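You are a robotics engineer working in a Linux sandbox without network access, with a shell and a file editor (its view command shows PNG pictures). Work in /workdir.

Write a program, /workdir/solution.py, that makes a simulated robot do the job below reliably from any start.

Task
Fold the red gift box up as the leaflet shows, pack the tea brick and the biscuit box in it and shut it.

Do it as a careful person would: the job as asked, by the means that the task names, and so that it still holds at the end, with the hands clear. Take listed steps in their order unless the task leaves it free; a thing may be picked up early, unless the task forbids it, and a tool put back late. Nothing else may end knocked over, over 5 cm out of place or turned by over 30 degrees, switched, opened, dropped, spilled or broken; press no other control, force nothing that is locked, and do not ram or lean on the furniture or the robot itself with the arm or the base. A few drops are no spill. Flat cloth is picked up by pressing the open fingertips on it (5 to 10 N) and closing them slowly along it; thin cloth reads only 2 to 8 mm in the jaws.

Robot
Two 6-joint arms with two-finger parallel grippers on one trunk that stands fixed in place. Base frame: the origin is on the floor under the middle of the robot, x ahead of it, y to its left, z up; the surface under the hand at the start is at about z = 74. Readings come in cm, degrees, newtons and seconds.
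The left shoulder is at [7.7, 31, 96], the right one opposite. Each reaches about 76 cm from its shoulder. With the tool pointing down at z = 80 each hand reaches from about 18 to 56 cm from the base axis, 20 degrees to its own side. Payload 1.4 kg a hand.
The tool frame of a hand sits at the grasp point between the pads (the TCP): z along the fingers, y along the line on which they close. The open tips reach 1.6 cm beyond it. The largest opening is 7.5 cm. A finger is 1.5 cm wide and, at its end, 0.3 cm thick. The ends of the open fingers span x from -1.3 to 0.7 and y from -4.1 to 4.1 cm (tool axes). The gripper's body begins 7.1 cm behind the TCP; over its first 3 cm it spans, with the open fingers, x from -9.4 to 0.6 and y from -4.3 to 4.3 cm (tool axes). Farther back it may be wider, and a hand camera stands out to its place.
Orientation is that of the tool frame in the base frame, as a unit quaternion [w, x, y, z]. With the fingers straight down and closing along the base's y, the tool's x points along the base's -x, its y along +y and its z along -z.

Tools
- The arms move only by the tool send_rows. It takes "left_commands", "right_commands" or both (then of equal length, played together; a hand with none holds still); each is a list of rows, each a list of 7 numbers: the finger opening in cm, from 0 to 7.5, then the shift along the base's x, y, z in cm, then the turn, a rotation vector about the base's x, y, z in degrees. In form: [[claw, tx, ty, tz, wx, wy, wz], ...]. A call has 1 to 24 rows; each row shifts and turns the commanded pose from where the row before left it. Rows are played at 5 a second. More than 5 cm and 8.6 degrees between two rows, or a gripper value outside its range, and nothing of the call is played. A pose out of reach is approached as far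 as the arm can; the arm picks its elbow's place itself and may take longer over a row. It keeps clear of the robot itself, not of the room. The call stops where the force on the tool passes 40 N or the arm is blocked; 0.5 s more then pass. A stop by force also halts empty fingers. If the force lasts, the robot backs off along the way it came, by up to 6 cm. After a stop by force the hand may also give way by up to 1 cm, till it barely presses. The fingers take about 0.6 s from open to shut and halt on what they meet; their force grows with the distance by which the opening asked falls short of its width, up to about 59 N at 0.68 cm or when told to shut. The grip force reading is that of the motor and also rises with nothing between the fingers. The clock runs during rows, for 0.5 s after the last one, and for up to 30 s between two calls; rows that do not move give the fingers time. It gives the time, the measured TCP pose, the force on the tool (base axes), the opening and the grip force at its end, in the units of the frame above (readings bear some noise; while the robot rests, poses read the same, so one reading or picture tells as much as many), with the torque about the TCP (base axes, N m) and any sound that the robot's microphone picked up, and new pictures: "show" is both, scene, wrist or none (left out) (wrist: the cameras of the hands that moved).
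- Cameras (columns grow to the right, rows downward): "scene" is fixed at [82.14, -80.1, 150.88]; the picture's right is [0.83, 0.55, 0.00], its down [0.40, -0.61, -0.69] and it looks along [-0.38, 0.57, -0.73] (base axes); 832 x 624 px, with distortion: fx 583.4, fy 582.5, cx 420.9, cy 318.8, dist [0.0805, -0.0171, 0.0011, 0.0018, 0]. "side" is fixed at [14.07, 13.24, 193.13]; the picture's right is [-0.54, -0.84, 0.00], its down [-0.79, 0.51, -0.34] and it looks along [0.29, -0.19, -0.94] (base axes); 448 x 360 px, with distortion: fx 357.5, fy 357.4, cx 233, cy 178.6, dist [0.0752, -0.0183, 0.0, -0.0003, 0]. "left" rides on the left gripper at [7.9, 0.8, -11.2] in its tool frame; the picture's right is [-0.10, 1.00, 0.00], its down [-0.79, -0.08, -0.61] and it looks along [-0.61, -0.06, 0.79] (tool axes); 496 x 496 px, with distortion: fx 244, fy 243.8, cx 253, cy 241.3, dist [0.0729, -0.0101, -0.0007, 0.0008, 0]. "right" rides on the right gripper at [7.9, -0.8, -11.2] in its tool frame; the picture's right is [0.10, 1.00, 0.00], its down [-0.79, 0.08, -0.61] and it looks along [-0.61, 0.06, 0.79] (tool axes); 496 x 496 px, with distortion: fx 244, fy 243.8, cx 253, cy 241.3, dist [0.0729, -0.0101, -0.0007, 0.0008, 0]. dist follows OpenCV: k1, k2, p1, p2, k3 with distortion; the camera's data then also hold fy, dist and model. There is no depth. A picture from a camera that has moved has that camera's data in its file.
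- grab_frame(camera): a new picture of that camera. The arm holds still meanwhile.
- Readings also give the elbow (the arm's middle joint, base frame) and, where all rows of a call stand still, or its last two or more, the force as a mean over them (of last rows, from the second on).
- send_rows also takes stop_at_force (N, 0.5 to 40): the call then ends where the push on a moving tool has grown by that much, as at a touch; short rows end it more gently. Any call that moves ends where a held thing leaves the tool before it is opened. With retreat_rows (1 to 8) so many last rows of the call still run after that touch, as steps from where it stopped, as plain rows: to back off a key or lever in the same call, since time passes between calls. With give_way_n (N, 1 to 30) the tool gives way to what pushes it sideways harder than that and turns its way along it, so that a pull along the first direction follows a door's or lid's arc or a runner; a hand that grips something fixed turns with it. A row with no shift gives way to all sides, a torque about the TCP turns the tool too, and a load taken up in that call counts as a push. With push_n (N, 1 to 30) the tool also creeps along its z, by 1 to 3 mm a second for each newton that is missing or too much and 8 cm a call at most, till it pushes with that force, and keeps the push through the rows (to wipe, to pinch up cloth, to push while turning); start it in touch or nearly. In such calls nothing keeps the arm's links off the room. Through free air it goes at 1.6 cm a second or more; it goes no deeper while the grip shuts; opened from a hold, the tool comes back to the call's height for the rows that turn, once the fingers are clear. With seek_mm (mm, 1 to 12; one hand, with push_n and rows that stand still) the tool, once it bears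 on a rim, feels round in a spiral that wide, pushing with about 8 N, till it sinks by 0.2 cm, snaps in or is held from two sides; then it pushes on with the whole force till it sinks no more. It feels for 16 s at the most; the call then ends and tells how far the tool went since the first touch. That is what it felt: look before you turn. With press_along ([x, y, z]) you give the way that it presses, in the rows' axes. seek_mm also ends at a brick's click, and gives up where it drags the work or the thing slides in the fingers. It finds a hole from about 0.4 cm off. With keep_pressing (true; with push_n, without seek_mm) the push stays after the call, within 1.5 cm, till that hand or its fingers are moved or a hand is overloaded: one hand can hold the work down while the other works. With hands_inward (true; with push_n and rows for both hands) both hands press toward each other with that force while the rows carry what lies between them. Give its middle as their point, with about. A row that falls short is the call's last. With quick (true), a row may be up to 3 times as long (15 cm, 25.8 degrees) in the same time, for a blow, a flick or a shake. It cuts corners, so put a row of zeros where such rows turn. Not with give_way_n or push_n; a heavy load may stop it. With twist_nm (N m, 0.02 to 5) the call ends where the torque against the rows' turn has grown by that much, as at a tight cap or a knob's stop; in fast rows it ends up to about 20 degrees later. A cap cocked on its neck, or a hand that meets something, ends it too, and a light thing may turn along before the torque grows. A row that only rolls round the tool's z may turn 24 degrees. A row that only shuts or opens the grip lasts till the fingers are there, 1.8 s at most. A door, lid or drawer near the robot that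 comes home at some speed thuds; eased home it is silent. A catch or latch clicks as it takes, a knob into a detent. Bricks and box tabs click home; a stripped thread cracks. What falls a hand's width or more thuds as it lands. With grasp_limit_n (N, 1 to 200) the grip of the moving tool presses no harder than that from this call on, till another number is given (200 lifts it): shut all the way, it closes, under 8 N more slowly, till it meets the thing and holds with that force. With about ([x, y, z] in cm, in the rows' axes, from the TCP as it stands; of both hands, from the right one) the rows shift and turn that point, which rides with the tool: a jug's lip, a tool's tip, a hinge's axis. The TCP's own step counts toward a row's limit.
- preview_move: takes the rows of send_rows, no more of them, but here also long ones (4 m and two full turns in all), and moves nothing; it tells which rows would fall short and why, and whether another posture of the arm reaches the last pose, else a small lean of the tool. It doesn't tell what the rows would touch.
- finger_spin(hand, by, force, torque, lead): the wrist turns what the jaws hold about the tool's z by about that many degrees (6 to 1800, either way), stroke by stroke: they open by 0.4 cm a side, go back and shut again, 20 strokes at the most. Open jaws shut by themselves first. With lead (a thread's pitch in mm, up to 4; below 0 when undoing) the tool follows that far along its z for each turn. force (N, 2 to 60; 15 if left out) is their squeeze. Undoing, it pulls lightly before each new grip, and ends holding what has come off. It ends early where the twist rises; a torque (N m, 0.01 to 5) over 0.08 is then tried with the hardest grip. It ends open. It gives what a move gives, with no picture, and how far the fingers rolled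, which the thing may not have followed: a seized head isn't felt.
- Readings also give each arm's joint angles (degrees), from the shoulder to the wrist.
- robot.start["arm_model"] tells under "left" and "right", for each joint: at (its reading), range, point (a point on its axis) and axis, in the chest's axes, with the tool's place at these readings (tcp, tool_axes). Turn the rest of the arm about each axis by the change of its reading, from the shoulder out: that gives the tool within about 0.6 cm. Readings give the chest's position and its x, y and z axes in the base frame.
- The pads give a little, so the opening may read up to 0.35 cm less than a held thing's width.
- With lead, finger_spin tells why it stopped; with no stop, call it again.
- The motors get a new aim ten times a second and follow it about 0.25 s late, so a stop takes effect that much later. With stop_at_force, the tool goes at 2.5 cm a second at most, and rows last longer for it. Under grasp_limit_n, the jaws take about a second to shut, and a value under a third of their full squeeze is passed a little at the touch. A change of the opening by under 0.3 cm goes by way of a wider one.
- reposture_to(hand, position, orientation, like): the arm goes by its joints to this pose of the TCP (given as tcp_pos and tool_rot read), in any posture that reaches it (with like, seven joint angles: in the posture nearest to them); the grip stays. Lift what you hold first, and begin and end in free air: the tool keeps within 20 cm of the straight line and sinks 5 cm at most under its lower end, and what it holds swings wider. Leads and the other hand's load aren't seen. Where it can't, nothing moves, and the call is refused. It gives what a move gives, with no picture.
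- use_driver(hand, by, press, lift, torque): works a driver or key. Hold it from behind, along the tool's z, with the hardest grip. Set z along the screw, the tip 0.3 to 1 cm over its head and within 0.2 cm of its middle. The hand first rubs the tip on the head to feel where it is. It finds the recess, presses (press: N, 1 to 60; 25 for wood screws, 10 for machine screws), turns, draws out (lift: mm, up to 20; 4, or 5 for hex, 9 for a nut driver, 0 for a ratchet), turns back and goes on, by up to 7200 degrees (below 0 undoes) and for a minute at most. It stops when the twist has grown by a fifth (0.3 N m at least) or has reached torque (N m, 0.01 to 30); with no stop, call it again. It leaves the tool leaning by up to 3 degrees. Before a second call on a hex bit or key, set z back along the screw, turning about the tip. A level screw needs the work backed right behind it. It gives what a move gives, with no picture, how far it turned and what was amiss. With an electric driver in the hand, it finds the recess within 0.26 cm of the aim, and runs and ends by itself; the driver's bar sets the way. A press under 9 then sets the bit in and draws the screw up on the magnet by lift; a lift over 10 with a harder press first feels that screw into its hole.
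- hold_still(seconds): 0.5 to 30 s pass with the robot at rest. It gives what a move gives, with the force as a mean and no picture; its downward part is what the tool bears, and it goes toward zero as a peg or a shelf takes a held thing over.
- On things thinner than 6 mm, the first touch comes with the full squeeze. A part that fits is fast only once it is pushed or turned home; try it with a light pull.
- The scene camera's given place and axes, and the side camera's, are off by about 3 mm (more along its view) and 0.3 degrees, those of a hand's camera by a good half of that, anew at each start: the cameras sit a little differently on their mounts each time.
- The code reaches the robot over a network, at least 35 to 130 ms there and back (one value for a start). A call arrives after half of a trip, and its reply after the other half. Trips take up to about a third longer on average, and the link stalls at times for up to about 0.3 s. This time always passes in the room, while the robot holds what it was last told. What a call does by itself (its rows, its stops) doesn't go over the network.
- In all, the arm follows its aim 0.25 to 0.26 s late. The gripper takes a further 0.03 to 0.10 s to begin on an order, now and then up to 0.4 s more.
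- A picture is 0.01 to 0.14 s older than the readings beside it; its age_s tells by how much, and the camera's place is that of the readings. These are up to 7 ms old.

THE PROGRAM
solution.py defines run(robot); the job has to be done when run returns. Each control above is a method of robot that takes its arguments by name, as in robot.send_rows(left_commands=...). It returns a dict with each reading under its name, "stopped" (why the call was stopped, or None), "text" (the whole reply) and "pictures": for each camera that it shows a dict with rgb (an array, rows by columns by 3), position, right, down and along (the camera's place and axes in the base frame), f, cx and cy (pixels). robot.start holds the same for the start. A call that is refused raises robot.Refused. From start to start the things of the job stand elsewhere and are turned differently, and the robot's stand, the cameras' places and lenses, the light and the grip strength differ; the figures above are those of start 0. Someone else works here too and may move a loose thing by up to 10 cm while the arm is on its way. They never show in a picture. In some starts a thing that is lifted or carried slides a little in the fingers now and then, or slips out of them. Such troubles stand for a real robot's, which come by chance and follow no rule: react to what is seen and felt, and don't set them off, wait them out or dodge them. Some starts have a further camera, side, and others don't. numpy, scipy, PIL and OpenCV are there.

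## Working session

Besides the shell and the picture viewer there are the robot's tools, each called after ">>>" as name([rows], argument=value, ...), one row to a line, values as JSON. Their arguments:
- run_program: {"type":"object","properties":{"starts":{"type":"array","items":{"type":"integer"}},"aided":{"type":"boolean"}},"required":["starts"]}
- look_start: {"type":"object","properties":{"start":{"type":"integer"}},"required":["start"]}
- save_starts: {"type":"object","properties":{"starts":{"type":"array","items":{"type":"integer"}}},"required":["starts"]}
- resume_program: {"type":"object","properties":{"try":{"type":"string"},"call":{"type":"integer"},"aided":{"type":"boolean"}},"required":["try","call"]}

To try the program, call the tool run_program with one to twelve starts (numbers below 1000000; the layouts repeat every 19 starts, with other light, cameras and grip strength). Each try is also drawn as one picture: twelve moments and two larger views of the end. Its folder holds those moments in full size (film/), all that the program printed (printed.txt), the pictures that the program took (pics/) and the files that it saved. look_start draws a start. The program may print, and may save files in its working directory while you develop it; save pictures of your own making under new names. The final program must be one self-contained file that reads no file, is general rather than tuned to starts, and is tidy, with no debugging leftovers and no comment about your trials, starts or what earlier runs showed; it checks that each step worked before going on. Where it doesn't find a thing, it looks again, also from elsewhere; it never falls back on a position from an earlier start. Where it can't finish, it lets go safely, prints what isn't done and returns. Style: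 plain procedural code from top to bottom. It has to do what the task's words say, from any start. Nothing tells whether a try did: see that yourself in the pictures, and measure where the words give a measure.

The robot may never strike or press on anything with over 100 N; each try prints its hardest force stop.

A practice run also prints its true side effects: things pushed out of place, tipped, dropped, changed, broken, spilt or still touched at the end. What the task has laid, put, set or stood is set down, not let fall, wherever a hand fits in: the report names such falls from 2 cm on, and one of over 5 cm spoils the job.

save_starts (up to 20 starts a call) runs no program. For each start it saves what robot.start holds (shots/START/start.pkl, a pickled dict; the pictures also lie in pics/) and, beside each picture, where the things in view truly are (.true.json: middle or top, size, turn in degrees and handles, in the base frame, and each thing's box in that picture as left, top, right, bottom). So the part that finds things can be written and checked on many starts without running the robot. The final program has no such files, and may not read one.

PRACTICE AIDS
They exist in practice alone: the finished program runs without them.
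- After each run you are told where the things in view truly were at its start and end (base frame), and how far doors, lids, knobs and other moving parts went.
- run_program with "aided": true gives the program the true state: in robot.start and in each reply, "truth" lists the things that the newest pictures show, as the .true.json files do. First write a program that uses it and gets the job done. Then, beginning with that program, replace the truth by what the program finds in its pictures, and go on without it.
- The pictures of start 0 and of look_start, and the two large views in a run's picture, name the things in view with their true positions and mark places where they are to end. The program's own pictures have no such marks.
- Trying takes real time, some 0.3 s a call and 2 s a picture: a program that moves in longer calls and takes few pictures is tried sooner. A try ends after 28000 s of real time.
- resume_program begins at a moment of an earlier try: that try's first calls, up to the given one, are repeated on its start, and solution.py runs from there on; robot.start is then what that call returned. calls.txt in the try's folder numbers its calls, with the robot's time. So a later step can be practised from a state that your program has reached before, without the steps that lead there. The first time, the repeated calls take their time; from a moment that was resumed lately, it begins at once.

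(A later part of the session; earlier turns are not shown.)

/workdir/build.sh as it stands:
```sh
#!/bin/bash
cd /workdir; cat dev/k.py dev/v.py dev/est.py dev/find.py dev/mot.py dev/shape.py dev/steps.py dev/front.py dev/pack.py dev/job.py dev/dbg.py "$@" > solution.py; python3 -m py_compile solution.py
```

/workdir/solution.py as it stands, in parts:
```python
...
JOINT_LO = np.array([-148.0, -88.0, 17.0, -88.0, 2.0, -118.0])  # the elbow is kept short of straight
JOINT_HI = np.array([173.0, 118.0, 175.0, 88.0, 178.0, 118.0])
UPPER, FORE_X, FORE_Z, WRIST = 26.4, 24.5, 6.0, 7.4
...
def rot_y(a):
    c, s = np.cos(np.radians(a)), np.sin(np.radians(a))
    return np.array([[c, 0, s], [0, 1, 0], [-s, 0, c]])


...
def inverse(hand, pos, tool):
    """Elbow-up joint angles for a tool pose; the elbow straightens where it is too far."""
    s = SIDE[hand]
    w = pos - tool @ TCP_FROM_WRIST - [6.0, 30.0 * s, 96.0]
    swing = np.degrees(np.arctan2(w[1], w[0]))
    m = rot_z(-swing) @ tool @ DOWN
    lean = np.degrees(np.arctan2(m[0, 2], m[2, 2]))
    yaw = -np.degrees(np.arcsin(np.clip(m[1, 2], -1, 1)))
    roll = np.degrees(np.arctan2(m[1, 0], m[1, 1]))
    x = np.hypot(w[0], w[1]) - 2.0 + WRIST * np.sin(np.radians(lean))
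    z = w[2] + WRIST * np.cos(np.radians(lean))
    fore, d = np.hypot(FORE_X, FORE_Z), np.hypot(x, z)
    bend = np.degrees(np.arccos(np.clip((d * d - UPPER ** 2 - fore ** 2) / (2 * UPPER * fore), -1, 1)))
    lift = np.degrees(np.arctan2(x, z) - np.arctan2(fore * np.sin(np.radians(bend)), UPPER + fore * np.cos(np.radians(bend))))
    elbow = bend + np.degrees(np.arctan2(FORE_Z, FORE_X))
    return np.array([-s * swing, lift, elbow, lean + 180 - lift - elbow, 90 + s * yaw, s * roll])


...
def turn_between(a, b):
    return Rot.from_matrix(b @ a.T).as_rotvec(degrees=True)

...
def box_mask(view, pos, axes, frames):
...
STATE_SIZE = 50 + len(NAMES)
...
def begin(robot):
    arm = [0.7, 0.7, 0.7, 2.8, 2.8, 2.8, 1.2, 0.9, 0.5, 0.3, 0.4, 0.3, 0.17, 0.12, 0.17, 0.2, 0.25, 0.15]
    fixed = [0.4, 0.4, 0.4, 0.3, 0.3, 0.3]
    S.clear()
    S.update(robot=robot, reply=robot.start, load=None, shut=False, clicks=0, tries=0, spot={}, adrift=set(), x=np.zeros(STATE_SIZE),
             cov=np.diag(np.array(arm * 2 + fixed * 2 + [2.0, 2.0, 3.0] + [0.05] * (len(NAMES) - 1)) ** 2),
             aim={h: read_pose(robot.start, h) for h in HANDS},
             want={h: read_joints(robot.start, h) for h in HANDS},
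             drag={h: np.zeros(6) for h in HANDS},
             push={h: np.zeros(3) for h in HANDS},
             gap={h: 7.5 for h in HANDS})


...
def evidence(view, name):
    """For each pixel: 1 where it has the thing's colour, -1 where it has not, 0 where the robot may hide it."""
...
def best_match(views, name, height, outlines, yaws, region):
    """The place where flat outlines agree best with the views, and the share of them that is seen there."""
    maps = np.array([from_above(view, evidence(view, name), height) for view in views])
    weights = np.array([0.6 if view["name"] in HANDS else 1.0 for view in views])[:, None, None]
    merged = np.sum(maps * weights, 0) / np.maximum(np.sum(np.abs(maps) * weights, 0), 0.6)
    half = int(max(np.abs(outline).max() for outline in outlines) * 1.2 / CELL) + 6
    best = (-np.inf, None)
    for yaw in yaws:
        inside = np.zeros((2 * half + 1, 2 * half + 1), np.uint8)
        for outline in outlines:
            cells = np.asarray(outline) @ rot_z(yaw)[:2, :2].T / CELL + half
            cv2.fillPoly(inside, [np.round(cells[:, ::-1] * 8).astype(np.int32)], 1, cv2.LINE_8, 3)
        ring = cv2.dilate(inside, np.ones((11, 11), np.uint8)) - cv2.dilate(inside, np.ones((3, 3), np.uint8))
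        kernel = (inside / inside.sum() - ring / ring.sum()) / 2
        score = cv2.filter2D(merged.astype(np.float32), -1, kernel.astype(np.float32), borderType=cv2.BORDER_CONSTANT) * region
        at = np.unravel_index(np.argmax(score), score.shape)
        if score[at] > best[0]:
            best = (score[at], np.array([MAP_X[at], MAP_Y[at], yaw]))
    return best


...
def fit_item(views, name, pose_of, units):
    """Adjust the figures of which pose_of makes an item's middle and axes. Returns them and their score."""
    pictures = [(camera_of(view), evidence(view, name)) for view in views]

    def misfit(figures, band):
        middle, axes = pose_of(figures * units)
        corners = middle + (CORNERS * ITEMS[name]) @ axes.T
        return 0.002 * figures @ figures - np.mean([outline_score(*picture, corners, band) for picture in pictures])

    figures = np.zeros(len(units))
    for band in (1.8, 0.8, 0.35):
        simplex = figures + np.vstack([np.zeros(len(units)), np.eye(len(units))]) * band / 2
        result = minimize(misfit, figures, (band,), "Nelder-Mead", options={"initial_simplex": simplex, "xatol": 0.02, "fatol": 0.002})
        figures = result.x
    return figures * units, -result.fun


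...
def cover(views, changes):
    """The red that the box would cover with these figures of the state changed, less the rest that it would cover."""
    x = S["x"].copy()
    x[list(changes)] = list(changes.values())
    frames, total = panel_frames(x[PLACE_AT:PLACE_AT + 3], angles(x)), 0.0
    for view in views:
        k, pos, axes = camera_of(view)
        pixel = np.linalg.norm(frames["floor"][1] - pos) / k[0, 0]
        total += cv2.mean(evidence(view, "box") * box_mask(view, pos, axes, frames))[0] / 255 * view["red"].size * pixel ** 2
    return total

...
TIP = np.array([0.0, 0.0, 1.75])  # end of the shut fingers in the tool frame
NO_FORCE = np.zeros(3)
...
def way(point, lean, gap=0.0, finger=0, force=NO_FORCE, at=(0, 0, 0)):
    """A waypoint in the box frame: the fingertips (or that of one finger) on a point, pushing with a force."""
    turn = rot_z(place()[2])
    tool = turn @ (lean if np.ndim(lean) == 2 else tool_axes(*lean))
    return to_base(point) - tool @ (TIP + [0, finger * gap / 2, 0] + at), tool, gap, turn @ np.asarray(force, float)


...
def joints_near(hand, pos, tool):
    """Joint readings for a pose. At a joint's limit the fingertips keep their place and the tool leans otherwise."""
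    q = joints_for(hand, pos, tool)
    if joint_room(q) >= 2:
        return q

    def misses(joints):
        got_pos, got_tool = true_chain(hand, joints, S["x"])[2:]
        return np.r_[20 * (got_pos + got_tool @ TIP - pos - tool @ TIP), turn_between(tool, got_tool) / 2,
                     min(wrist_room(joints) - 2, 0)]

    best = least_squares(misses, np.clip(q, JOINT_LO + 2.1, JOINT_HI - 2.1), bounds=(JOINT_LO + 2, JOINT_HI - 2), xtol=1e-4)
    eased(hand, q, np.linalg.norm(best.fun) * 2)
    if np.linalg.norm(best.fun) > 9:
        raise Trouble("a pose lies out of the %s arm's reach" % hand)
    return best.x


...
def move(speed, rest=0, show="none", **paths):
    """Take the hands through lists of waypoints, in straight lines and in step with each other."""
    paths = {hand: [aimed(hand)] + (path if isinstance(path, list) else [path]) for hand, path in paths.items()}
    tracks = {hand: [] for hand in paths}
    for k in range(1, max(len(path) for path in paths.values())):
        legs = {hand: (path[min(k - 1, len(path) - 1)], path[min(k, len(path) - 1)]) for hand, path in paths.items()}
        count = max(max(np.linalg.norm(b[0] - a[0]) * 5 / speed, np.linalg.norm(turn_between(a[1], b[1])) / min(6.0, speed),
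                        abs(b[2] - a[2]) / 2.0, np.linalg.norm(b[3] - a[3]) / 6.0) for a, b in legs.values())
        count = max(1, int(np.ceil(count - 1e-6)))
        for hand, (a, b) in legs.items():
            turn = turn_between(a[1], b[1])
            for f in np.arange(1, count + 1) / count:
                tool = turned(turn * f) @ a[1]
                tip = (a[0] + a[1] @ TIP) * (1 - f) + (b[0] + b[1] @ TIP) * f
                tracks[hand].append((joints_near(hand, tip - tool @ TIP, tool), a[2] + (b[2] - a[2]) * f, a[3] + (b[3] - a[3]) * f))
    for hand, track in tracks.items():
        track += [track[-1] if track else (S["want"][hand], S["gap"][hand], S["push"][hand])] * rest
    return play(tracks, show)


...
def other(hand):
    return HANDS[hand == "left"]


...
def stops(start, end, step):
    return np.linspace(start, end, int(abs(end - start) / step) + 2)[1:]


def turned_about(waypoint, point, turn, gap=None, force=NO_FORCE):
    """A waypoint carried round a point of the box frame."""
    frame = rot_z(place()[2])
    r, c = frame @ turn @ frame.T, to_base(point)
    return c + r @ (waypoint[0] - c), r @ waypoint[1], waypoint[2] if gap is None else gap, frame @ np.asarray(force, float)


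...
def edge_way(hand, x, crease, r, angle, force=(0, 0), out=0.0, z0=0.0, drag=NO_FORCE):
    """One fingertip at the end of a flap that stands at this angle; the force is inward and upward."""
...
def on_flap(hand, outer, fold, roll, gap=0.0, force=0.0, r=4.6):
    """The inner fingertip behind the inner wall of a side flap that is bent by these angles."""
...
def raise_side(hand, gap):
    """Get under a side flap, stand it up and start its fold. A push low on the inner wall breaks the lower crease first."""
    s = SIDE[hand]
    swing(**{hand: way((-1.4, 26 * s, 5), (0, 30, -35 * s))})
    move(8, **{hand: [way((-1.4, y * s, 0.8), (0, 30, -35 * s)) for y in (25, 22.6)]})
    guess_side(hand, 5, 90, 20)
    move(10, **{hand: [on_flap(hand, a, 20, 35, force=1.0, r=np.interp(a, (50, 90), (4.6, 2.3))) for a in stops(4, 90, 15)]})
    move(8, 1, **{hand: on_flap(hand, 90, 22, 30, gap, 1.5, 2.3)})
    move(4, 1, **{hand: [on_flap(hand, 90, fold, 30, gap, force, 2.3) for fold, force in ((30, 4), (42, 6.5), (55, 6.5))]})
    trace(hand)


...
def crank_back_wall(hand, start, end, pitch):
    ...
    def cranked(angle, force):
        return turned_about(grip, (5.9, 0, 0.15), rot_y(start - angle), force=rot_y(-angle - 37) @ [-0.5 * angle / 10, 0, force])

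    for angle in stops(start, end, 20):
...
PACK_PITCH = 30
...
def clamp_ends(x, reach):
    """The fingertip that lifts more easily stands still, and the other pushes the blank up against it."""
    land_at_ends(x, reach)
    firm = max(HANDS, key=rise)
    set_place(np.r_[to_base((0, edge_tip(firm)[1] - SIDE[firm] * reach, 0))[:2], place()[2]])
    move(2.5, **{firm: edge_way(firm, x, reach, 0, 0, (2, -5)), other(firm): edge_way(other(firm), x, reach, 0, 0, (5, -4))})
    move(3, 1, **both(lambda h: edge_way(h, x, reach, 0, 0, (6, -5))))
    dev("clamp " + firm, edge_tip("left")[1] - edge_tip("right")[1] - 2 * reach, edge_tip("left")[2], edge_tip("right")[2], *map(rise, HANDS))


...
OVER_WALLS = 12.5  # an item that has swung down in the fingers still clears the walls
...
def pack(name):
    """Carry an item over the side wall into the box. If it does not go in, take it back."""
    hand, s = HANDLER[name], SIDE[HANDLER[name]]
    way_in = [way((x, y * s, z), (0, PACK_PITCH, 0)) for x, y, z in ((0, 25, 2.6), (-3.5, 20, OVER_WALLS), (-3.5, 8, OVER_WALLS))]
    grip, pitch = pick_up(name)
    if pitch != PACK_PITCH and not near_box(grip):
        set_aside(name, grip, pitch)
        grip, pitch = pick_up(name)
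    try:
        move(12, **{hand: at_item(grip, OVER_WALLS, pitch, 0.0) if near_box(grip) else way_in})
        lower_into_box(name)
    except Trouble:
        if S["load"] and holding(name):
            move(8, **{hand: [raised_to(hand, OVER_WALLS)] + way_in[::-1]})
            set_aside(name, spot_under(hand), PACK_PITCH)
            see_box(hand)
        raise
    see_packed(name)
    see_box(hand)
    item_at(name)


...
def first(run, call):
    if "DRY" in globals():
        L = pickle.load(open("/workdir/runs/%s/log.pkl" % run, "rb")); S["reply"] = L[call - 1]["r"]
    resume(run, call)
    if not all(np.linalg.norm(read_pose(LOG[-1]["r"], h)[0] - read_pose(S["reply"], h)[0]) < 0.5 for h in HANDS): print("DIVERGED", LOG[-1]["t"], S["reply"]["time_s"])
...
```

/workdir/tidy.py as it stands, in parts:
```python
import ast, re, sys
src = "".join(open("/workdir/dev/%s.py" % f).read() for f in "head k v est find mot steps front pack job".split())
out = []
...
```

```bash
cd /workdir && for f in k v est find mot steps front pack job; do cp dev/$f.py dev/${f}_070.py; done && python3 - <<'E'
import re
def rep(f,a,b):
    p='/workdir/dev/%s.py'%f; t=open(p).read(); assert t.count(a)==1,(f,a,t.count(a)); open(p,'w').write(t.replace(a,b))
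rep('k',"""    lift = np.degrees(np.arctan2(x, z) - np.arctan2(fore * np.sin(np.radians(bend)), UPPER + fore * np.cos(np.radians(bend))))
""","""    inner = np.arctan2(fore * np.sin(np.radians(bend)), UPPER + fore * np.cos(np.radians(bend)))
    lift = np.degrees(np.arctan2(x, z) - inner)
""")
rep('est',"""spot={}, adrift=set(), x=np.zeros(STATE_SIZE),
""","""spot={}, adrift=set(),
             x=np.zeros(STATE_SIZE),
""")
rep('find',"""        score = cv2.filter2D(merged.astype(np.float32), -1, kernel.astype(np.float32), borderType=cv2.BORDER_CONSTANT) * region
""","""        score = cv2.filter2D(merged.astype(np.float32), -1, kernel.astype(np.float32), borderType=cv2.BORDER_CONSTANT)
        score = score * region
""")
rep('find',"""        result = minimize(misfit, figures, (band,), "Nelder-Mead", options={"initial_simplex": simplex, "xatol": 0.02, "fatol": 0.002})
""","""        result = minimize(misfit, figures, (band,), "Nelder-Mead",
                          options={"initial_simplex": simplex, "xatol": 0.02, "fatol": 0.002})
""")
rep('find',"""        total += cv2.mean(evidence(view, "box") * box_mask(view, pos, axes, frames))[0] / 255 * view["red"].size * pixel ** 2
""","""        mean = cv2.mean(evidence(view, "box") * box_mask(view, pos, axes, frames))[0] / 255
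        total += mean * view["red"].size * pixel ** 2
""")
rep('mot',"""    best = least_squares(misses, np.clip(q, JOINT_LO + 2.1, JOINT_HI - 2.1), bounds=(JOINT_LO + 2, JOINT_HI - 2), xtol=1e-4)
""","""    best = least_squares(misses, np.clip(q, JOINT_LO + 2.1, JOINT_HI - 2.1),
                         bounds=(JOINT_LO + 2, JOINT_HI - 2), xtol=1e-4)
""")
rep('mot',"""        if any(float(cm) > 1 or float(turn) > 4 for cm, turn in re.findall(r"by ([\\d.]+) cm and ([\\d.]+) deg", reply[key])):
""","""        shortfalls = re.findall(r"by ([\\d.]+) cm and ([\\d.]+) deg", reply[key])
        if any(float(cm) > 1 or float(turn) > 4 for cm, turn in shortfalls):
""")
rep('mot',"""        count = max(max(np.linalg.norm(b[0] - a[0]) * 5 / speed, np.linalg.norm(turn_between(a[1], b[1])) / min(6.0, speed),
                        abs(b[2] - a[2]) / 2.0, np.linalg.norm(b[3] - a[3]) / 6.0) for a, b in legs.values())
""","""        count = max(max(np.linalg.norm(b[0] - a[0]) * 5 / speed,
                        np.linalg.norm(turn_between(a[1], b[1])) / min(6.0, speed),
                        abs(b[2] - a[2]) / 2.0, np.linalg.norm(b[3] - a[3]) / 6.0) for a, b in legs.values())
""")
rep('mot',"""                tracks[hand].append((joints_near(hand, tip - tool @ TIP, tool), a[2] + (b[2] - a[2]) * f, a[3] + (b[3] - a[3]) * f))
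""","""                q = joints_near(hand, tip - tool @ TIP, tool)
                tracks[hand].append((q, a[2] + (b[2] - a[2]) * f, a[3] + (b[3] - a[3]) * f))
""")
rep('steps',"""    return c + r @ (waypoint[0] - c), r @ waypoint[1], waypoint[2] if gap is None else gap, frame @ np.asarray(force, float)
""","""    return c + r @ (waypoint[0] - c), r @ waypoint[1], waypoint[2], frame @ np.asarray(force, float)
""")
rep('steps',"def turned_about(waypoint, point, turn, gap=None, force=NO_FORCE):","def turned_about(waypoint, point, turn, force):")
rep('steps','''"""Get under a side flap, stand it up and start its fold. A push low on the inner wall breaks the lower crease first."""''','''"""Get under a side flap, stand it up and start its fold. A low push breaks the lower crease first."""''')
rep('steps',"""    move(10, **{hand: [on_flap(hand, a, 20, 35, force=1.0, r=np.interp(a, (50, 90), (4.6, 2.3))) for a in stops(4, 90, 15)]})
""","""    move(10, **{hand: [on_flap(hand, a, 20, 35, force=1.0, r=np.interp(a, (50, 90), (4.6, 2.3)))
                       for a in stops(4, 90, 15)]})
""")
rep('steps',"""    move(4, 1, **{hand: [on_flap(hand, 90, fold, 30, gap, force, 2.3) for fold, force in ((30, 4), (42, 6.5), (55, 6.5))]})
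""","""    move(4, 1, **{hand: [on_flap(hand, 90, fold, 30, gap, force, 2.3)
                         for fold, force in ((30, 4), (42, 6.5), (55, 6.5))]})
""")
rep('steps',"""        return turned_about(grip, (5.9, 0, 0.15), rot_y(start - angle), force=rot_y(-angle - 37) @ [-0.5 * angle / 10, 0, force])
""","""        return turned_about(grip, (5.9, 0, 0.15), rot_y(start - angle), rot_y(-angle - 37) @ [-angle / 20, 0, force])
""")
rep('front',"""    move(2.5, **{firm: edge_way(firm, x, reach, 0, 0, (2, -5)), other(firm): edge_way(other(firm), x, reach, 0, 0, (5, -4))})
""","""    move(2.5, **{hand: edge_way(hand, x, reach, 0, 0, push) for hand, push in ((firm, (2, -5)), (other(firm), (5, -4)))})
""")
rep('pack',"""    way_in = [way((x, y * s, z), (0, PACK_PITCH, 0)) for x, y, z in ((0, 25, 2.6), (-3.5, 20, OVER_WALLS), (-3.5, 8, OVER_WALLS))]
""","""    way_in = [way((x, y * s, z), (0, PACK_PITCH, 0))
              for x, y, z in ((0, 25, 2.6), (-3.5, 20, OVER_WALLS), (-3.5, 8, OVER_WALLS))]
""")
E
grep -n "turned_about" dev/{steps,front,pack,job}.py; ./build.sh && python3 dev/dry.py 3 2>&1 | tail -15; python3 tidy.py && grep -n -i "dev(\|DRY\|truth\|trace\|WATCH\|pickle\|open(" solution.py; python3 -c "import ast;ast.parse(open('solution.py').read())"; cp solution.py dev/final_071.py
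```

```text
dev/steps.py:28:def turned_about(waypoint, point, turn, force):
dev/steps.py:243:        return turned_about(grip, (-5.9, 0, 0.15), rot_y(-angle), force=rot_y(-angle - 15) @ [0, 0, force])
dev/steps.py:348:        return turned_about(grip, (5.9, 0, 0.15), rot_y(start - angle), rot_y(-angle - 37) @ [-angle / 20, 0, force])
dry calls 346 time 709
CARD 0.4 right grip right front ear 88 of 2 | press(other(hand), (-0.3, -5.2 * s), (0, 27, 9 * s), 15)
CARD 0.4 right grip right front ear 88 of 7 | move(14, **both(lambda h: [raised(h, 0), raised_to(h, 9.5)]))
BEAM 2.9 left grip 4 of 5 | move(8, **{hand: behind(low, out=1.6)})
EASED grip_ear 1075 left 1.9 (10, 72, 36, 87, 86, 10)
EASED grip_ear 1076 left 1.9 (10, 72, 36, 87, 86, 10)
unused: []
undefined: []
lines 1917 longest 122
```

>>> run_program(starts=[114,115,116,117,118,119,120,121,122,123], aided=false)

```text
start 114: the program ran to its end; ended at 796 s after 386 calls; force stops 0; side effects: none; picture: runs/071_start114/film.png
truly, at the start (base frame, cm): red gift box middle [35.6, -2.2, 74.1], turned -118.0 degrees; tea brick middle [66.3, 18.3, 75.0], turned -11.0 degrees; red gift box inside top [35.9, -2.4, 74.3], turned -118.0 degrees; biscuit box middle [54.4, -39.0, 74.9], turned 98.0 degrees; red gift box right inner wall middle [26.0, -20.0, 74.1], turned to 0.0 degrees (shut 90.0, open 0.0); red gift box left front ear middle [33.4, 12.8, 74.1], turned to -0.0 degrees (shut 90.0, open 0.0); red gift box left inner wall middle [45.2, 15.6, 74.1], turned to 0.0 degrees (shut 90.0, open 0.0); red gift box right wall top middle [27.7, -16.9, 74.1], turned to 0.0 degrees (shut 90.0, open 0.0); red gift box left wall top middle [43.5, 12.5, 74.1], turned to 0.0 degrees (shut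 90.0, open 0.0); red gift box right back ear middle [37.8, -17.1, 74.1], turned to 0.0 degrees (shut 90.0, open 0.0); red gift box left outer wall middle [41.8, 9.4, 74.1], turned to -0.0 degrees (shut 90.0, open 0.0); red gift box right outer wall middle [29.4, -13.7, 74.1], turned to -0.0 degrees (shut 90.0, open 0.0); red gift box right lid wing middle [46.4, -20.6, 74.1], turned to 0.0 degrees (shut 90.0, open 0.0)
truly, at the end (base frame, cm): red gift box middle [39.6, 11.3, 74.1], turned -96.0 degrees; tea brick middle [40.8, 14.4, 75.3], turned -5.0 degrees; red gift box inside top [40.0, 11.3, 74.3], turned -96.0 degrees; biscuit box middle [39.6, 7.4, 75.2], turned 175.0 degrees; red gift box left wall top middle [40.6, 20.8, 80.7], turned to 86.4 degrees (shut 90.0, open 0.0); red gift box right wall top middle [38.7, 1.8, 80.7], turned to 85.3 degrees (shut 90.0, open 0.0); red gift box left front ear middle [37.3, 21.1, 77.3], turned to 89.5 degrees (shut 90.0, open 0.0); red gift box left outer wall middle [40.6, 21.1, 77.4], turned to 89.6 degrees (shut 90.0, open 0.0); red gift box right outer wall middle [38.6, 1.5, 77.4], turned to 89.6 degrees (shut 90.0, open 0.0); red gift box left inner wall middle [40.6, 20.4, 77.5], turned to 92.9 degrees (shut 90.0, open 0.0); red gift box right front ear middle [35.3, 2.2, 77.3], turned to 89.5 degrees (shut 90.0, open 0.0); red gift box right inner wall middle [38.7, 2.2, 77.5], turned to 94.0 degrees (shut 90.0, open 0.0); red gift box left lid wing middle [41.4, 19.5, 78.0], turned to 97.5 degrees (shut 90.0, open 0.0); red gift box right lid wing middle [39.6, 2.9, 78.0], turned to 97.3 degrees (shut 90.0, open 0.0); red gift box right back ear middle [42.2, 1.5, 77.5], turned to 89.5 degrees (shut 90.0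, open 0.0); red gift box left back ear middle [44.2, 20.4, 77.5], turned to 89.6 degrees (shut 90.0, open 0.0)
truly, parts that move: red gift box right inner wall turns from 90 (shut) to 0 (open) degrees: 0 at the start, 0 to 109.4 on the way, 94 at the end; red gift box left front ear turns from 90 (shut) to 0 (open) degrees: -0 at the start, -27.9 to 153.2 on the way, 89.5 at the end; red gift box left inner wall turns from 90 (shut) to 0 (open) degrees: 0 at the start, 0 to 110 on the way, 92.9 at the end; red gift box right wall top turns from 90 (shut) to 0 (open) degrees: 0 at the start, 0 to 99.2 on the way, 85.3 at the end; red gift box left wall top turns from 90 (shut) to 0 (open) degrees: 0 at the start, 0 to 96.5 on the way, 86.4 at the end; red gift box right back ear turns from 90 (shut) to 0 (open) degrees: 0 at the start, -0.1 to 172 on the way, 89.5 at the end; red gift box left outer wall turns from 90 (shut) to 0 (open) degrees: -0 at the start, -0.1 to 90.4 on the way, 89.6 at the end; red gift box right outer wall turns from 90 (shut) to 0 (open) degrees: -0 at the start, -0.1 to 90.8 on the way, 89.6 at the end
tea brick: stopped in row 7 (left hand): the held thing left the tool; the commanded pose is now the measured one
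The box is folded, packed and shut.

start 115: the program ran to its end; ended at 749 s after 368 calls; force stops 0; side effects: none; picture: runs/071_start115/film.png
truly, at the start (base frame, cm): red gift box middle [42.6, 9.1, 74.1], turned -63.0 degrees; tea brick middle [56.5, 37.4, 75.0], turned 28.0 degrees; red gift box inside top [43.0, 9.2, 74.3], turned -63.0 degrees; biscuit box middle [34.8, -24.4, 74.9], turned 43.0 degrees; red gift box right front ear middle [40.0, -5.8, 74.1], turned to -0.0 degrees (shut 90.0, open 0.0); red gift box front wall middle [34.5, 5.0, 74.1], turned to 0.0 degrees (shut 90.0, open 0.0); red gift box right outer wall middle [48.5, -2.6, 74.1], turned to -0.0 degrees (shut 90.0, open 0.0); red gift box right wall top middle [50.1, -5.8, 74.1], turned to 0.0 degrees (shut 90.0, open 0.0); red gift box right inner wall middle [51.7, -9.0, 74.1], turned to 0.0 degrees (shut 90.0, open 0.0); red gift box left front ear middle [29.1, 15.8, 74.1], turned to -0.0 degrees (shut 90.0, open 0.0); red gift box right back ear middle [56.1, 2.3, 74.1], turned to 0.0 degrees (shut 90.0, open 0.0); red gift box left inner wall middle [33.5, 27.1, 74.1], turned to 0.0 degrees (shut 90.0, open 0.0); red gift box back wall middle [50.8, 13.2, 74.1], turned to -0.0 degrees (shut 90.0, open 0.0); red gift box left outer wall middle [36.7, 20.8, 74.1], turned to -0.0 degrees (shut 90.0, open 0.0); red gift box left wall top middle [35.1, 24.0, 74.1], turned to 0.0 degrees (shut 90.0, open 0.0); red gift box left back ear middle [45.2, 23.9, 74.1], turned to 0.0 degrees (shut 90.0, open 0.0)
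truly, at the end (base frame, cm): red gift box middle [37.9, 11.9, 74.1], turned -95.0 degrees; tea brick middle [39.3, 14.5, 75.3], turned -5.0 degrees; red gift box inside top [38.3, 11.8, 74.3], turned -95.0 degrees; biscuit box middle [38.0, 8.1, 75.2], turned -5.0 degrees; red gift box left wall top middle [38.8, 21.3, 80.6], turned to 91.9 degrees (shut 90.0, open 0.0); red gift box right wall top middle [37.0, 2.4, 80.6], turned to 93.4 degrees (shut 90.0, open 0.0); red gift box left front ear middle [35.4, 21.6, 77.3], turned to 89.5 degrees (shut 90.0, open 0.0); red gift box left outer wall middle [38.8, 21.7, 77.4], turned to 89.6 degrees (shut 90.0, open 0.0); red gift box left inner wall middle [38.7, 21.0, 77.4], turned to 87.4 degrees (shut 90.0, open 0.0); red gift box right outer wall middle [37.0, 2.0, 77.4], turned to 89.6 degrees (shut 90.0, open 0.0); red gift box left lid wing middle [39.4, 20.1, 78.0], turned to 97.4 degrees (shut 90.0, open 0.0); red gift box right inner wall middle [37.1, 2.8, 77.4], turned to 85.9 degrees (shut 90.0, open 0.0); red gift box right front ear middle [33.7, 2.7, 77.3], turned to 89.5 degrees (shut 90.0, open 0.0); red gift box right lid wing middle [37.9, 3.4, 78.0], turned to 97.5 degrees (shut 90.0, open 0.0); red gift box right back ear middle [40.6, 2.1, 77.5], turned to 89.5 degrees (shut 90.0, open 0.0); red gift box left back ear middle [42.3, 21.0, 77.5], turned to 89.5 degrees (shut 90.0, open 0.0)
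truly, parts that move: red gift box right front ear turns from 90 (shut) to 0 (open) degrees: -0 at the start, -25.3 to 152.6 on the way, 89.5 at the end; red gift box front wall turns from 90 (shut) to 0 (open) degrees: 0 at the start, 0 to 145.6 on the way, 89 at the end; red gift box right outer wall turns from 90 (shut) to 0 (open) degrees: -0 at the start, -0.1 to 91.3 on the way, 89.6 at the end; red gift box right wall top turns from 90 (shut) to 0 (open) degrees: 0 at the start, 0 to 98.5 on the way, 93.4 at the end; red gift box right inner wall turns from 90 (shut) to 0 (open) degrees: 0 at the start, 0 to 99.3 on the way, 85.9 at the end; red gift box left front ear turns from 90 (shut) to 0 (open) degrees: -0 at the start, -25.3 to 153.1 on the way, 89.5 at the end; red gift box right back ear turns from 90 (shut) to 0 (open) degrees: 0 at the start, -0.1 to 172 on the way, 89.5 at the end; red gift box left inner wall turns from 90 (shut) to 0 (open) degrees: 0 at the start, 0 to 99.2 on the way, 87.4 at the end
The box is folded, packed and shut.

start 116: the program ran to its end; ended at 766 s after 375 calls; force stops 0; side effects: none; picture: runs/071_start116/film.png
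truly, at the start (base frame, cm): red gift box middle [28.6, -1.9, 74.1], turned -98.0 degrees; tea brick middle [54.2, 25.2, 75.0], turned 13.0 degrees; red gift box inside top [29.0, -1.9, 74.3], turned -98.0 degrees; biscuit box middle [41.6, -28.9, 74.9], turned -167.0 degrees; red gift box right outer wall middle [26.8, -14.8, 74.1], turned to -0.0 degrees (shut 90.0, open 0.0); red gift box right back ear middle [35.8, -15.2, 74.1], turned to 0.0 degrees (shut 90.0, open 0.0); red gift box right wall top middle [26.3, -18.4, 74.1], turned to 0.0 degrees (shut 90.0, open 0.0); red gift box back wall middle [37.7, -3.2, 74.1], turned to -0.0 degrees (shut 90.0, open 0.0); red gift box right inner wall middle [25.8, -21.9, 74.1], turned to 0.0 degrees (shut 90.0, open 0.0); red gift box right front ear middle [18.0, -12.6, 74.1], turned to -0.0 degrees (shut 90.0, open 0.0); red gift box right lid wing middle [45.1, -15.5, 74.1], turned to 0.0 degrees (shut 90.0, open 0.0); red gift box front wall middle [19.6, -0.6, 74.1], turned to 0.0 degrees (shut 90.0, open 0.0); red gift box lid middle [46.6, -4.5, 74.1], turned to -0.0 degrees (shut 90.0, open 0.0); red gift box left back ear middle [39.3, 8.8, 74.1], turned to 0.0 degrees (shut 90.0, open 0.0); red gift box left outer wall middle [30.5, 11.1, 74.1], turned to -0.0 degrees (shut 90.0, open 0.0); red gift box tuck flap middle [55.1, -5.7, 74.1], turned to -0.0 degrees (shut 90.0, open 0.0)
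truly, at the end (base frame, cm): red gift box middle [38.5, 11.7, 74.1], turned -96.0 degrees; tea brick middle [39.8, 14.6, 75.3], turned -5.0 degrees; red gift box inside top [38.9, 11.6, 74.3], turned -96.0 degrees; biscuit box middle [38.6, 7.9, 75.2], turned 175.0 degrees; red gift box left wall top middle [39.5, 21.2, 80.6], turned to 92.7 degrees (shut 90.0, open 0.0); red gift box right wall top middle [37.5, 2.2, 80.7], turned to 81.5 degrees (shut 90.0, open 0.0); red gift box left front ear middle [36.2, 21.5, 77.3], turned to 89.5 degrees (shut 90.0, open 0.0); red gift box left outer wall middle [39.6, 21.5, 77.4], turned to 89.6 degrees (shut 90.0, open 0.0); red gift box right outer wall middle [37.5, 1.9, 77.4], turned to 89.6 degrees (shut 90.0, open 0.0); red gift box left inner wall middle [39.5, 20.8, 77.4], turned to 86.7 degrees (shut 90.0, open 0.0); red gift box right inner wall middle [37.6, 2.6, 77.6], turned to 97.8 degrees (shut 90.0, open 0.0); red gift box right front ear middle [34.2, 2.6, 77.3], turned to 89.5 degrees (shut 90.0, open 0.0); red gift box left lid wing middle [40.2, 19.9, 78.0], turned to 97.4 degrees (shut 90.0, open 0.0); red gift box right lid wing middle [38.4, 3.3, 78.0], turned to 97.5 degrees (shut 90.0, open 0.0); red gift box right back ear middle [41.1, 1.9, 77.5], turned to 89.5 degrees (shut 90.0, open 0.0); red gift box left back ear middle [43.1, 20.8, 77.5], turned to 89.5 degrees (shut 90.0, open 0.0)
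truly, parts that move: red gift box right outer wall turns from 90 (shut) to 0 (open) degrees: -0 at the start, -0.1 to 90.7 on the way, 89.6 at the end; red gift box right back ear turns from 90 (shut) to 0 (open) degrees: 0 at the start, 0 to 171 on the way, 89.5 at the end; red gift box right wall top turns from 90 (shut) to 0 (open) degrees: 0 at the start, 0 to 99.3 on the way, 81.5 at the end; red gift box back wall turns from 90 (shut) to 0 (open) degrees: -0 at the start, -0.5 to 91.1 on the way, 84.9 at the end; red gift box right inner wall turns from 90 (shut) to 0 (open) degrees: 0 at the start, 0 to 109.6 on the way, 97.8 at the end; red gift box right front ear turns from 90 (shut) to 0 (open) degrees: -0 at the start, -27.8 to 152.9 on the way, 89.5 at the end; red gift box right lid wing turns from 90 (shut) to 0 (open) degrees: 0 at the start, 0 to 172 on the way, 97.5 at the end; red gift box front wall turns from 90 (shut) to 0 (open) degrees: 0 at the start, 0 to 146.4 on the way, 88.2 at the end
The box is folded, packed and shut.

start 117: the program ran to its end; ended at 775 s after 382 calls; force stops 0; side effects: none; picture: runs/071_start117/film.png
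truly, at the start (base frame, cm): red gift box middle [35.1, -14.7, 74.1], turned -58.0 degrees; tea brick middle [51.1, 18.2, 75.0], turned -71.0 degrees; red gift box inside top [35.5, -14.5, 74.3], turned -58.0 degrees; biscuit box middle [43.1, -44.6, 74.9], turned -135.0 degrees; red gift box right front ear middle [33.9, -29.8, 74.1], turned to -0.0 degrees (shut 90.0, open 0.0); red gift box right inner wall middle [45.9, -31.8, 74.1], turned to 0.0 degrees (shut 90.0, open 0.0); red gift box right wall top middle [44.0, -28.8, 74.1], turned to 0.0 degrees (shut 90.0, open 0.0); red gift box front wall middle [27.4, -19.5, 74.1], turned to 0.0 degrees (shut 90.0, open 0.0); red gift box left inner wall middle [24.4, 2.4, 74.1], turned to 0.0 degrees (shut 90.0, open 0.0); red gift box left lid wing middle [44.7, 4.4, 74.1], turned to 0.0 degrees (shut 90.0, open 0.0); red gift box right outer wall middle [42.1, -25.8, 74.1], turned to -0.0 degrees (shut 90.0, open 0.0); red gift box left back ear middle [36.3, 0.4, 74.1], turned to 0.0 degrees (shut 90.0, open 0.0); red gift box left wall top middle [26.3, -0.6, 74.1], turned to 0.0 degrees (shut 90.0, open 0.0)
truly, at the end (base frame, cm): red gift box middle [37.8, 11.9, 74.1], turned -94.0 degrees; tea brick middle [39.1, 15.0, 75.3], turned -4.0 degrees; red gift box inside top [38.2, 11.9, 74.3], turned -94.0 degrees; biscuit box middle [37.7, 8.0, 75.2], turned 175.0 degrees; red gift box left wall top middle [38.4, 21.4, 80.6], turned to 90.9 degrees (shut 90.0, open 0.0); red gift box right wall top middle [37.2, 2.4, 80.7], turned to 84.7 degrees (shut 90.0, open 0.0); red gift box left front ear middle [35.1, 21.6, 77.3], turned to 89.5 degrees (shut 90.0, open 0.0); red gift box left outer wall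 middle [38.5, 21.7, 77.4], turned to 89.6 degrees (shut 90.0, open 0.0); red gift box left inner wall middle [38.4, 21.0, 77.4], turned to 88.5 degrees (shut 90.0, open 0.0); red gift box right outer wall middle [37.1, 2.1, 77.4], turned to 89.6 degrees (shut 90.0, open 0.0); red gift box left lid wing middle [39.1, 20.2, 78.0], turned to 97.6 degrees (shut 90.0, open 0.0); red gift box right front ear middle [33.8, 2.6, 77.3], turned to 89.5 degrees (shut 90.0, open 0.0); red gift box right inner wall middle [37.2, 2.8, 77.5], turned to 94.6 degrees (shut 90.0, open 0.0); red gift box right lid wing middle [38.0, 3.5, 78.0], turned to 97.9 degrees (shut 90.0, open 0.0); red gift box left back ear middle [42.0, 21.1, 77.5], turned to 89.5 degrees (shut 90.0, open 0.0); red gift box right back ear middle [40.7, 2.2, 77.5], turned to 89.5 degrees (shut 90.0, open 0.0)
truly, parts that move: red gift box right front ear turns from 90 (shut) to 0 (open) degrees: -0 at the start, -24.5 to 153 on the way, 89.5 at the end; red gift box right inner wall turns from 90 (shut) to 0 (open) degrees: 0 at the start, -0.1 to 109.8 on the way, 94.6 at the end; red gift box right wall top turns from 90 (shut) to 0 (open) degrees: 0 at the start, 0 to 99.1 on the way, 84.7 at the end; red gift box front wall turns from 90 (shut) to 0 (open) degrees: 0 at the start, 0 to 145.3 on the way, 89 at the end; red gift box left inner wall turns from 90 (shut) to 0 (open) degrees: 0 at the start, 0 to 109.7 on the way, 88.5 at the end; red gift box left lid wing turns from 90 (shut) to 0 (open) degrees: 0 at the start, 0 to 172 on the way, 97.6 at the end; red gift box right outer wall turns from 90 (shut) to 0 (open) degrees: -0 at the start, -0.1 to 91.1 on the way, 89.6 at the end; red gift box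 left back ear turns from 90 (shut) to 0 (open) degrees: 0 at the start, 0 to 171.8 on the way, 89.5 at the end
The box is folded, packed and shut.

start 118: the program ran to its end; ended at 739 s after 358 calls; force stops 0; side effects: none; picture: runs/071_start118/film.png
truly, at the start (base frame, cm): red gift box middle [38.5, -10.7, 74.1], turned -92.0 degrees; tea brick middle [53.0, 26.4, 75.0], turned 94.0 degrees; red gift box inside top [38.9, -10.7, 74.3], turned -92.0 degrees; biscuit box middle [55.5, -35.3, 74.9], turned 35.0 degrees; red gift box right inner wall middle [37.9, -30.9, 74.1], turned to 0.0 degrees (shut 90.0, open 0.0); red gift box right wall top middle [38.0, -27.4, 74.1], turned to 0.0 degrees (shut 90.0, open 0.0); red gift box right front ear middle [29.1, -22.6, 74.1], turned to -0.0 degrees (shut 90.0, open 0.0); red gift box right outer wall middle [38.1, -23.8, 74.1], turned to -0.0 degrees (shut 90.0, open 0.0); red gift box left inner wall middle [39.0, 9.5, 74.1], turned to 0.0 degrees (shut 90.0, open 0.0); red gift box right back ear middle [47.1, -23.1, 74.1], turned to 0.0 degrees (shut 90.0, open 0.0); red gift box left wall top middle [38.9, 5.9, 74.1], turned to 0.0 degrees (shut 90.0, open 0.0)
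truly, at the end (base frame, cm): red gift box middle [38.2, 11.2, 74.1], turned -97.0 degrees; tea brick middle [39.6, 14.1, 75.3], turned 173.0 degrees; red gift box inside top [38.6, 11.2, 74.3], turned -97.0 degrees; biscuit box middle [38.1, 7.6, 75.2], turned -7.0 degrees; red gift box left wall top middle [39.3, 20.7, 80.6], turned to 92.9 degrees (shut 90.0, open 0.0); red gift box right wall top middle [37.1, 1.8, 80.7], turned to 86.4 degrees (shut 90.0, open 0.0); red gift box left front ear middle [36.0, 21.1, 77.3], turned to 89.5 degrees (shut 90.0, open 0.0); red gift box left outer wall middle [39.4, 21.0, 77.4], turned to 89.6 degrees (shut 90.0, open 0.0); red gift box right outer wall middle [37.0, 1.4, 77.4], turned to 89.6 degrees (shut 90.0, open 0.0); red gift box left inner wall middle [39.3, 20.3, 77.4], turned to 86.5 degrees (shut 90.0, open 0.0); red gift box right inner wall middle [37.1, 2.1, 77.5], turned to 92.9 degrees (shut 90.0, open 0.0); red gift box left lid wing middle [40.0, 19.4, 78.0], turned to 97.5 degrees (shut 90.0, open 0.0); red gift box right front ear middle [33.8, 2.2, 77.3], turned to 89.5 degrees (shut 90.0, open 0.0); red gift box right lid wing middle [38.0, 2.8, 78.0], turned to 97.3 degrees (shut 90.0, open 0.0); red gift box right back ear middle [40.6, 1.3, 77.5], turned to 89.5 degrees (shut 90.0, open 0.0); red gift box left back ear middle [42.9, 20.2, 77.5], turned to 89.5 degrees (shut 90.0, open 0.0)
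truly, parts that move: red gift box right inner wall turns from 90 (shut) to 0 (open) degrees: 0 at the start, 0 to 106.9 on the way, 92.9 at the end; red gift box right wall top turns from 90 (shut) to 0 (open) degrees: 0 at the start, 0 to 99.2 on the way, 86.4 at the end; red gift box right front ear turns from 90 (shut) to 0 (open) degrees: -0 at the start, -27.9 to 152.5 on the way, 89.5 at the end; red gift box right outer wall turns from 90 (shut) to 0 (open) degrees: -0 at the start, -0.1 to 90.9 on the way, 89.6 at the end; red gift box left inner wall turns from 90 (shut) to 0 (open) degrees: 0 at the start, 0 to 107.8 on the way, 86.5 at the end; red gift box right back ear turns from 90 (shut) to 0 (open) degrees: 0 at the start, 0 to 172 on the way, 89.5 at the end; red gift box left wall top turns from 90 (shut) to 0 (open) degrees: 0 at the start, 0 to 99.2 on the way, 92.9 at the end; red gift box right lid wing turns from 90 (shut) to 0 (open) degrees: 0 at the start, 0 to 172 on the way, 97.3 at the end
The box is folded, packed and shut.

start 119: the program ran to its end; ended at 756 s after 364 calls; force stops 0; side effects: none; picture: runs/071_start119/film.png
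truly, at the start (base frame, cm): red gift box middle [37.8, -9.0, 74.1], turned -119.0 degrees; tea brick middle [53.1, 30.5, 75.0], turned 125.0 degrees; red gift box inside top [38.2, -9.2, 74.3], turned -119.0 degrees; biscuit box middle [53.8, -42.8, 74.9], turned -41.0 degrees; red gift box right inner wall middle [28.1, -26.7, 74.1], turned to 0.0 degrees (shut 90.0, open 0.0); red gift box right wall top middle [29.8, -23.7, 74.1], turned to 0.0 degrees (shut 90.0, open 0.0); red gift box right outer wall middle [31.5, -20.5, 74.1], turned to -0.0 degrees (shut 90.0, open 0.0); red gift box right back ear middle [39.9, -24.0, 74.1], turned to 0.0 degrees (shut 90.0, open 0.0); red gift box right lid wing middle [48.4, -27.5, 74.1], turned to 0.0 degrees (shut 90.0, open 0.0); red gift box right front ear middle [24.1, -15.3, 74.1], turned to -0.0 degrees (shut 90.0, open 0.0); red gift box left inner wall middle [47.5, 8.7, 74.1], turned to 0.0 degrees (shut 90.0, open 0.0)
truly, at the end (base frame, cm): red gift box middle [38.1, 11.4, 74.1], turned -96.0 degrees; tea brick middle [39.4, 14.4, 75.3], turned 173.0 degrees; red gift box inside top [38.5, 11.4, 74.3], turned -96.0 degrees; biscuit box middle [38.0, 7.4, 75.2], turned -7.0 degrees; red gift box right wall top middle [37.0, 1.9, 80.7], turned to 83.8 degrees (shut 90.0, open 0.0); red gift box left wall top middle [39.1, 20.9, 80.6], turned to 93.0 degrees (shut 90.0, open 0.0); red gift box left front ear middle [35.8, 21.2, 77.3], turned to 89.5 degrees (shut 90.0, open 0.0); red gift box left outer wall middle [39.2, 21.2, 77.4], turned to 89.6 degrees (shut 90.0, open 0.0); red gift box right outer wall middle [37.0, 1.6, 77.4], turned to 89.6 degrees (shut 90.0, open 0.0); red gift box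 left inner wall middle [39.1, 20.5, 77.4], turned to 86.4 degrees (shut 90.0, open 0.0); red gift box right inner wall middle [37.0, 2.3, 77.5], turned to 95.6 degrees (shut 90.0, open 0.0); red gift box right back ear middle [40.5, 1.6, 77.5], turned to 89.5 degrees (shut 90.0, open 0.0); red gift box right lid wing middle [37.9, 3.0, 78.0], turned to 97.6 degrees (shut 90.0, open 0.0); red gift box right front ear middle [33.7, 2.3, 77.3], turned to 89.5 degrees (shut 90.0, open 0.0); red gift box left lid wing middle [39.8, 19.6, 78.0], turned to 97.6 degrees (shut 90.0, open 0.0); red gift box left back ear middle [42.7, 20.5, 77.5], turned to 89.5 degrees (shut 90.0, open 0.0)
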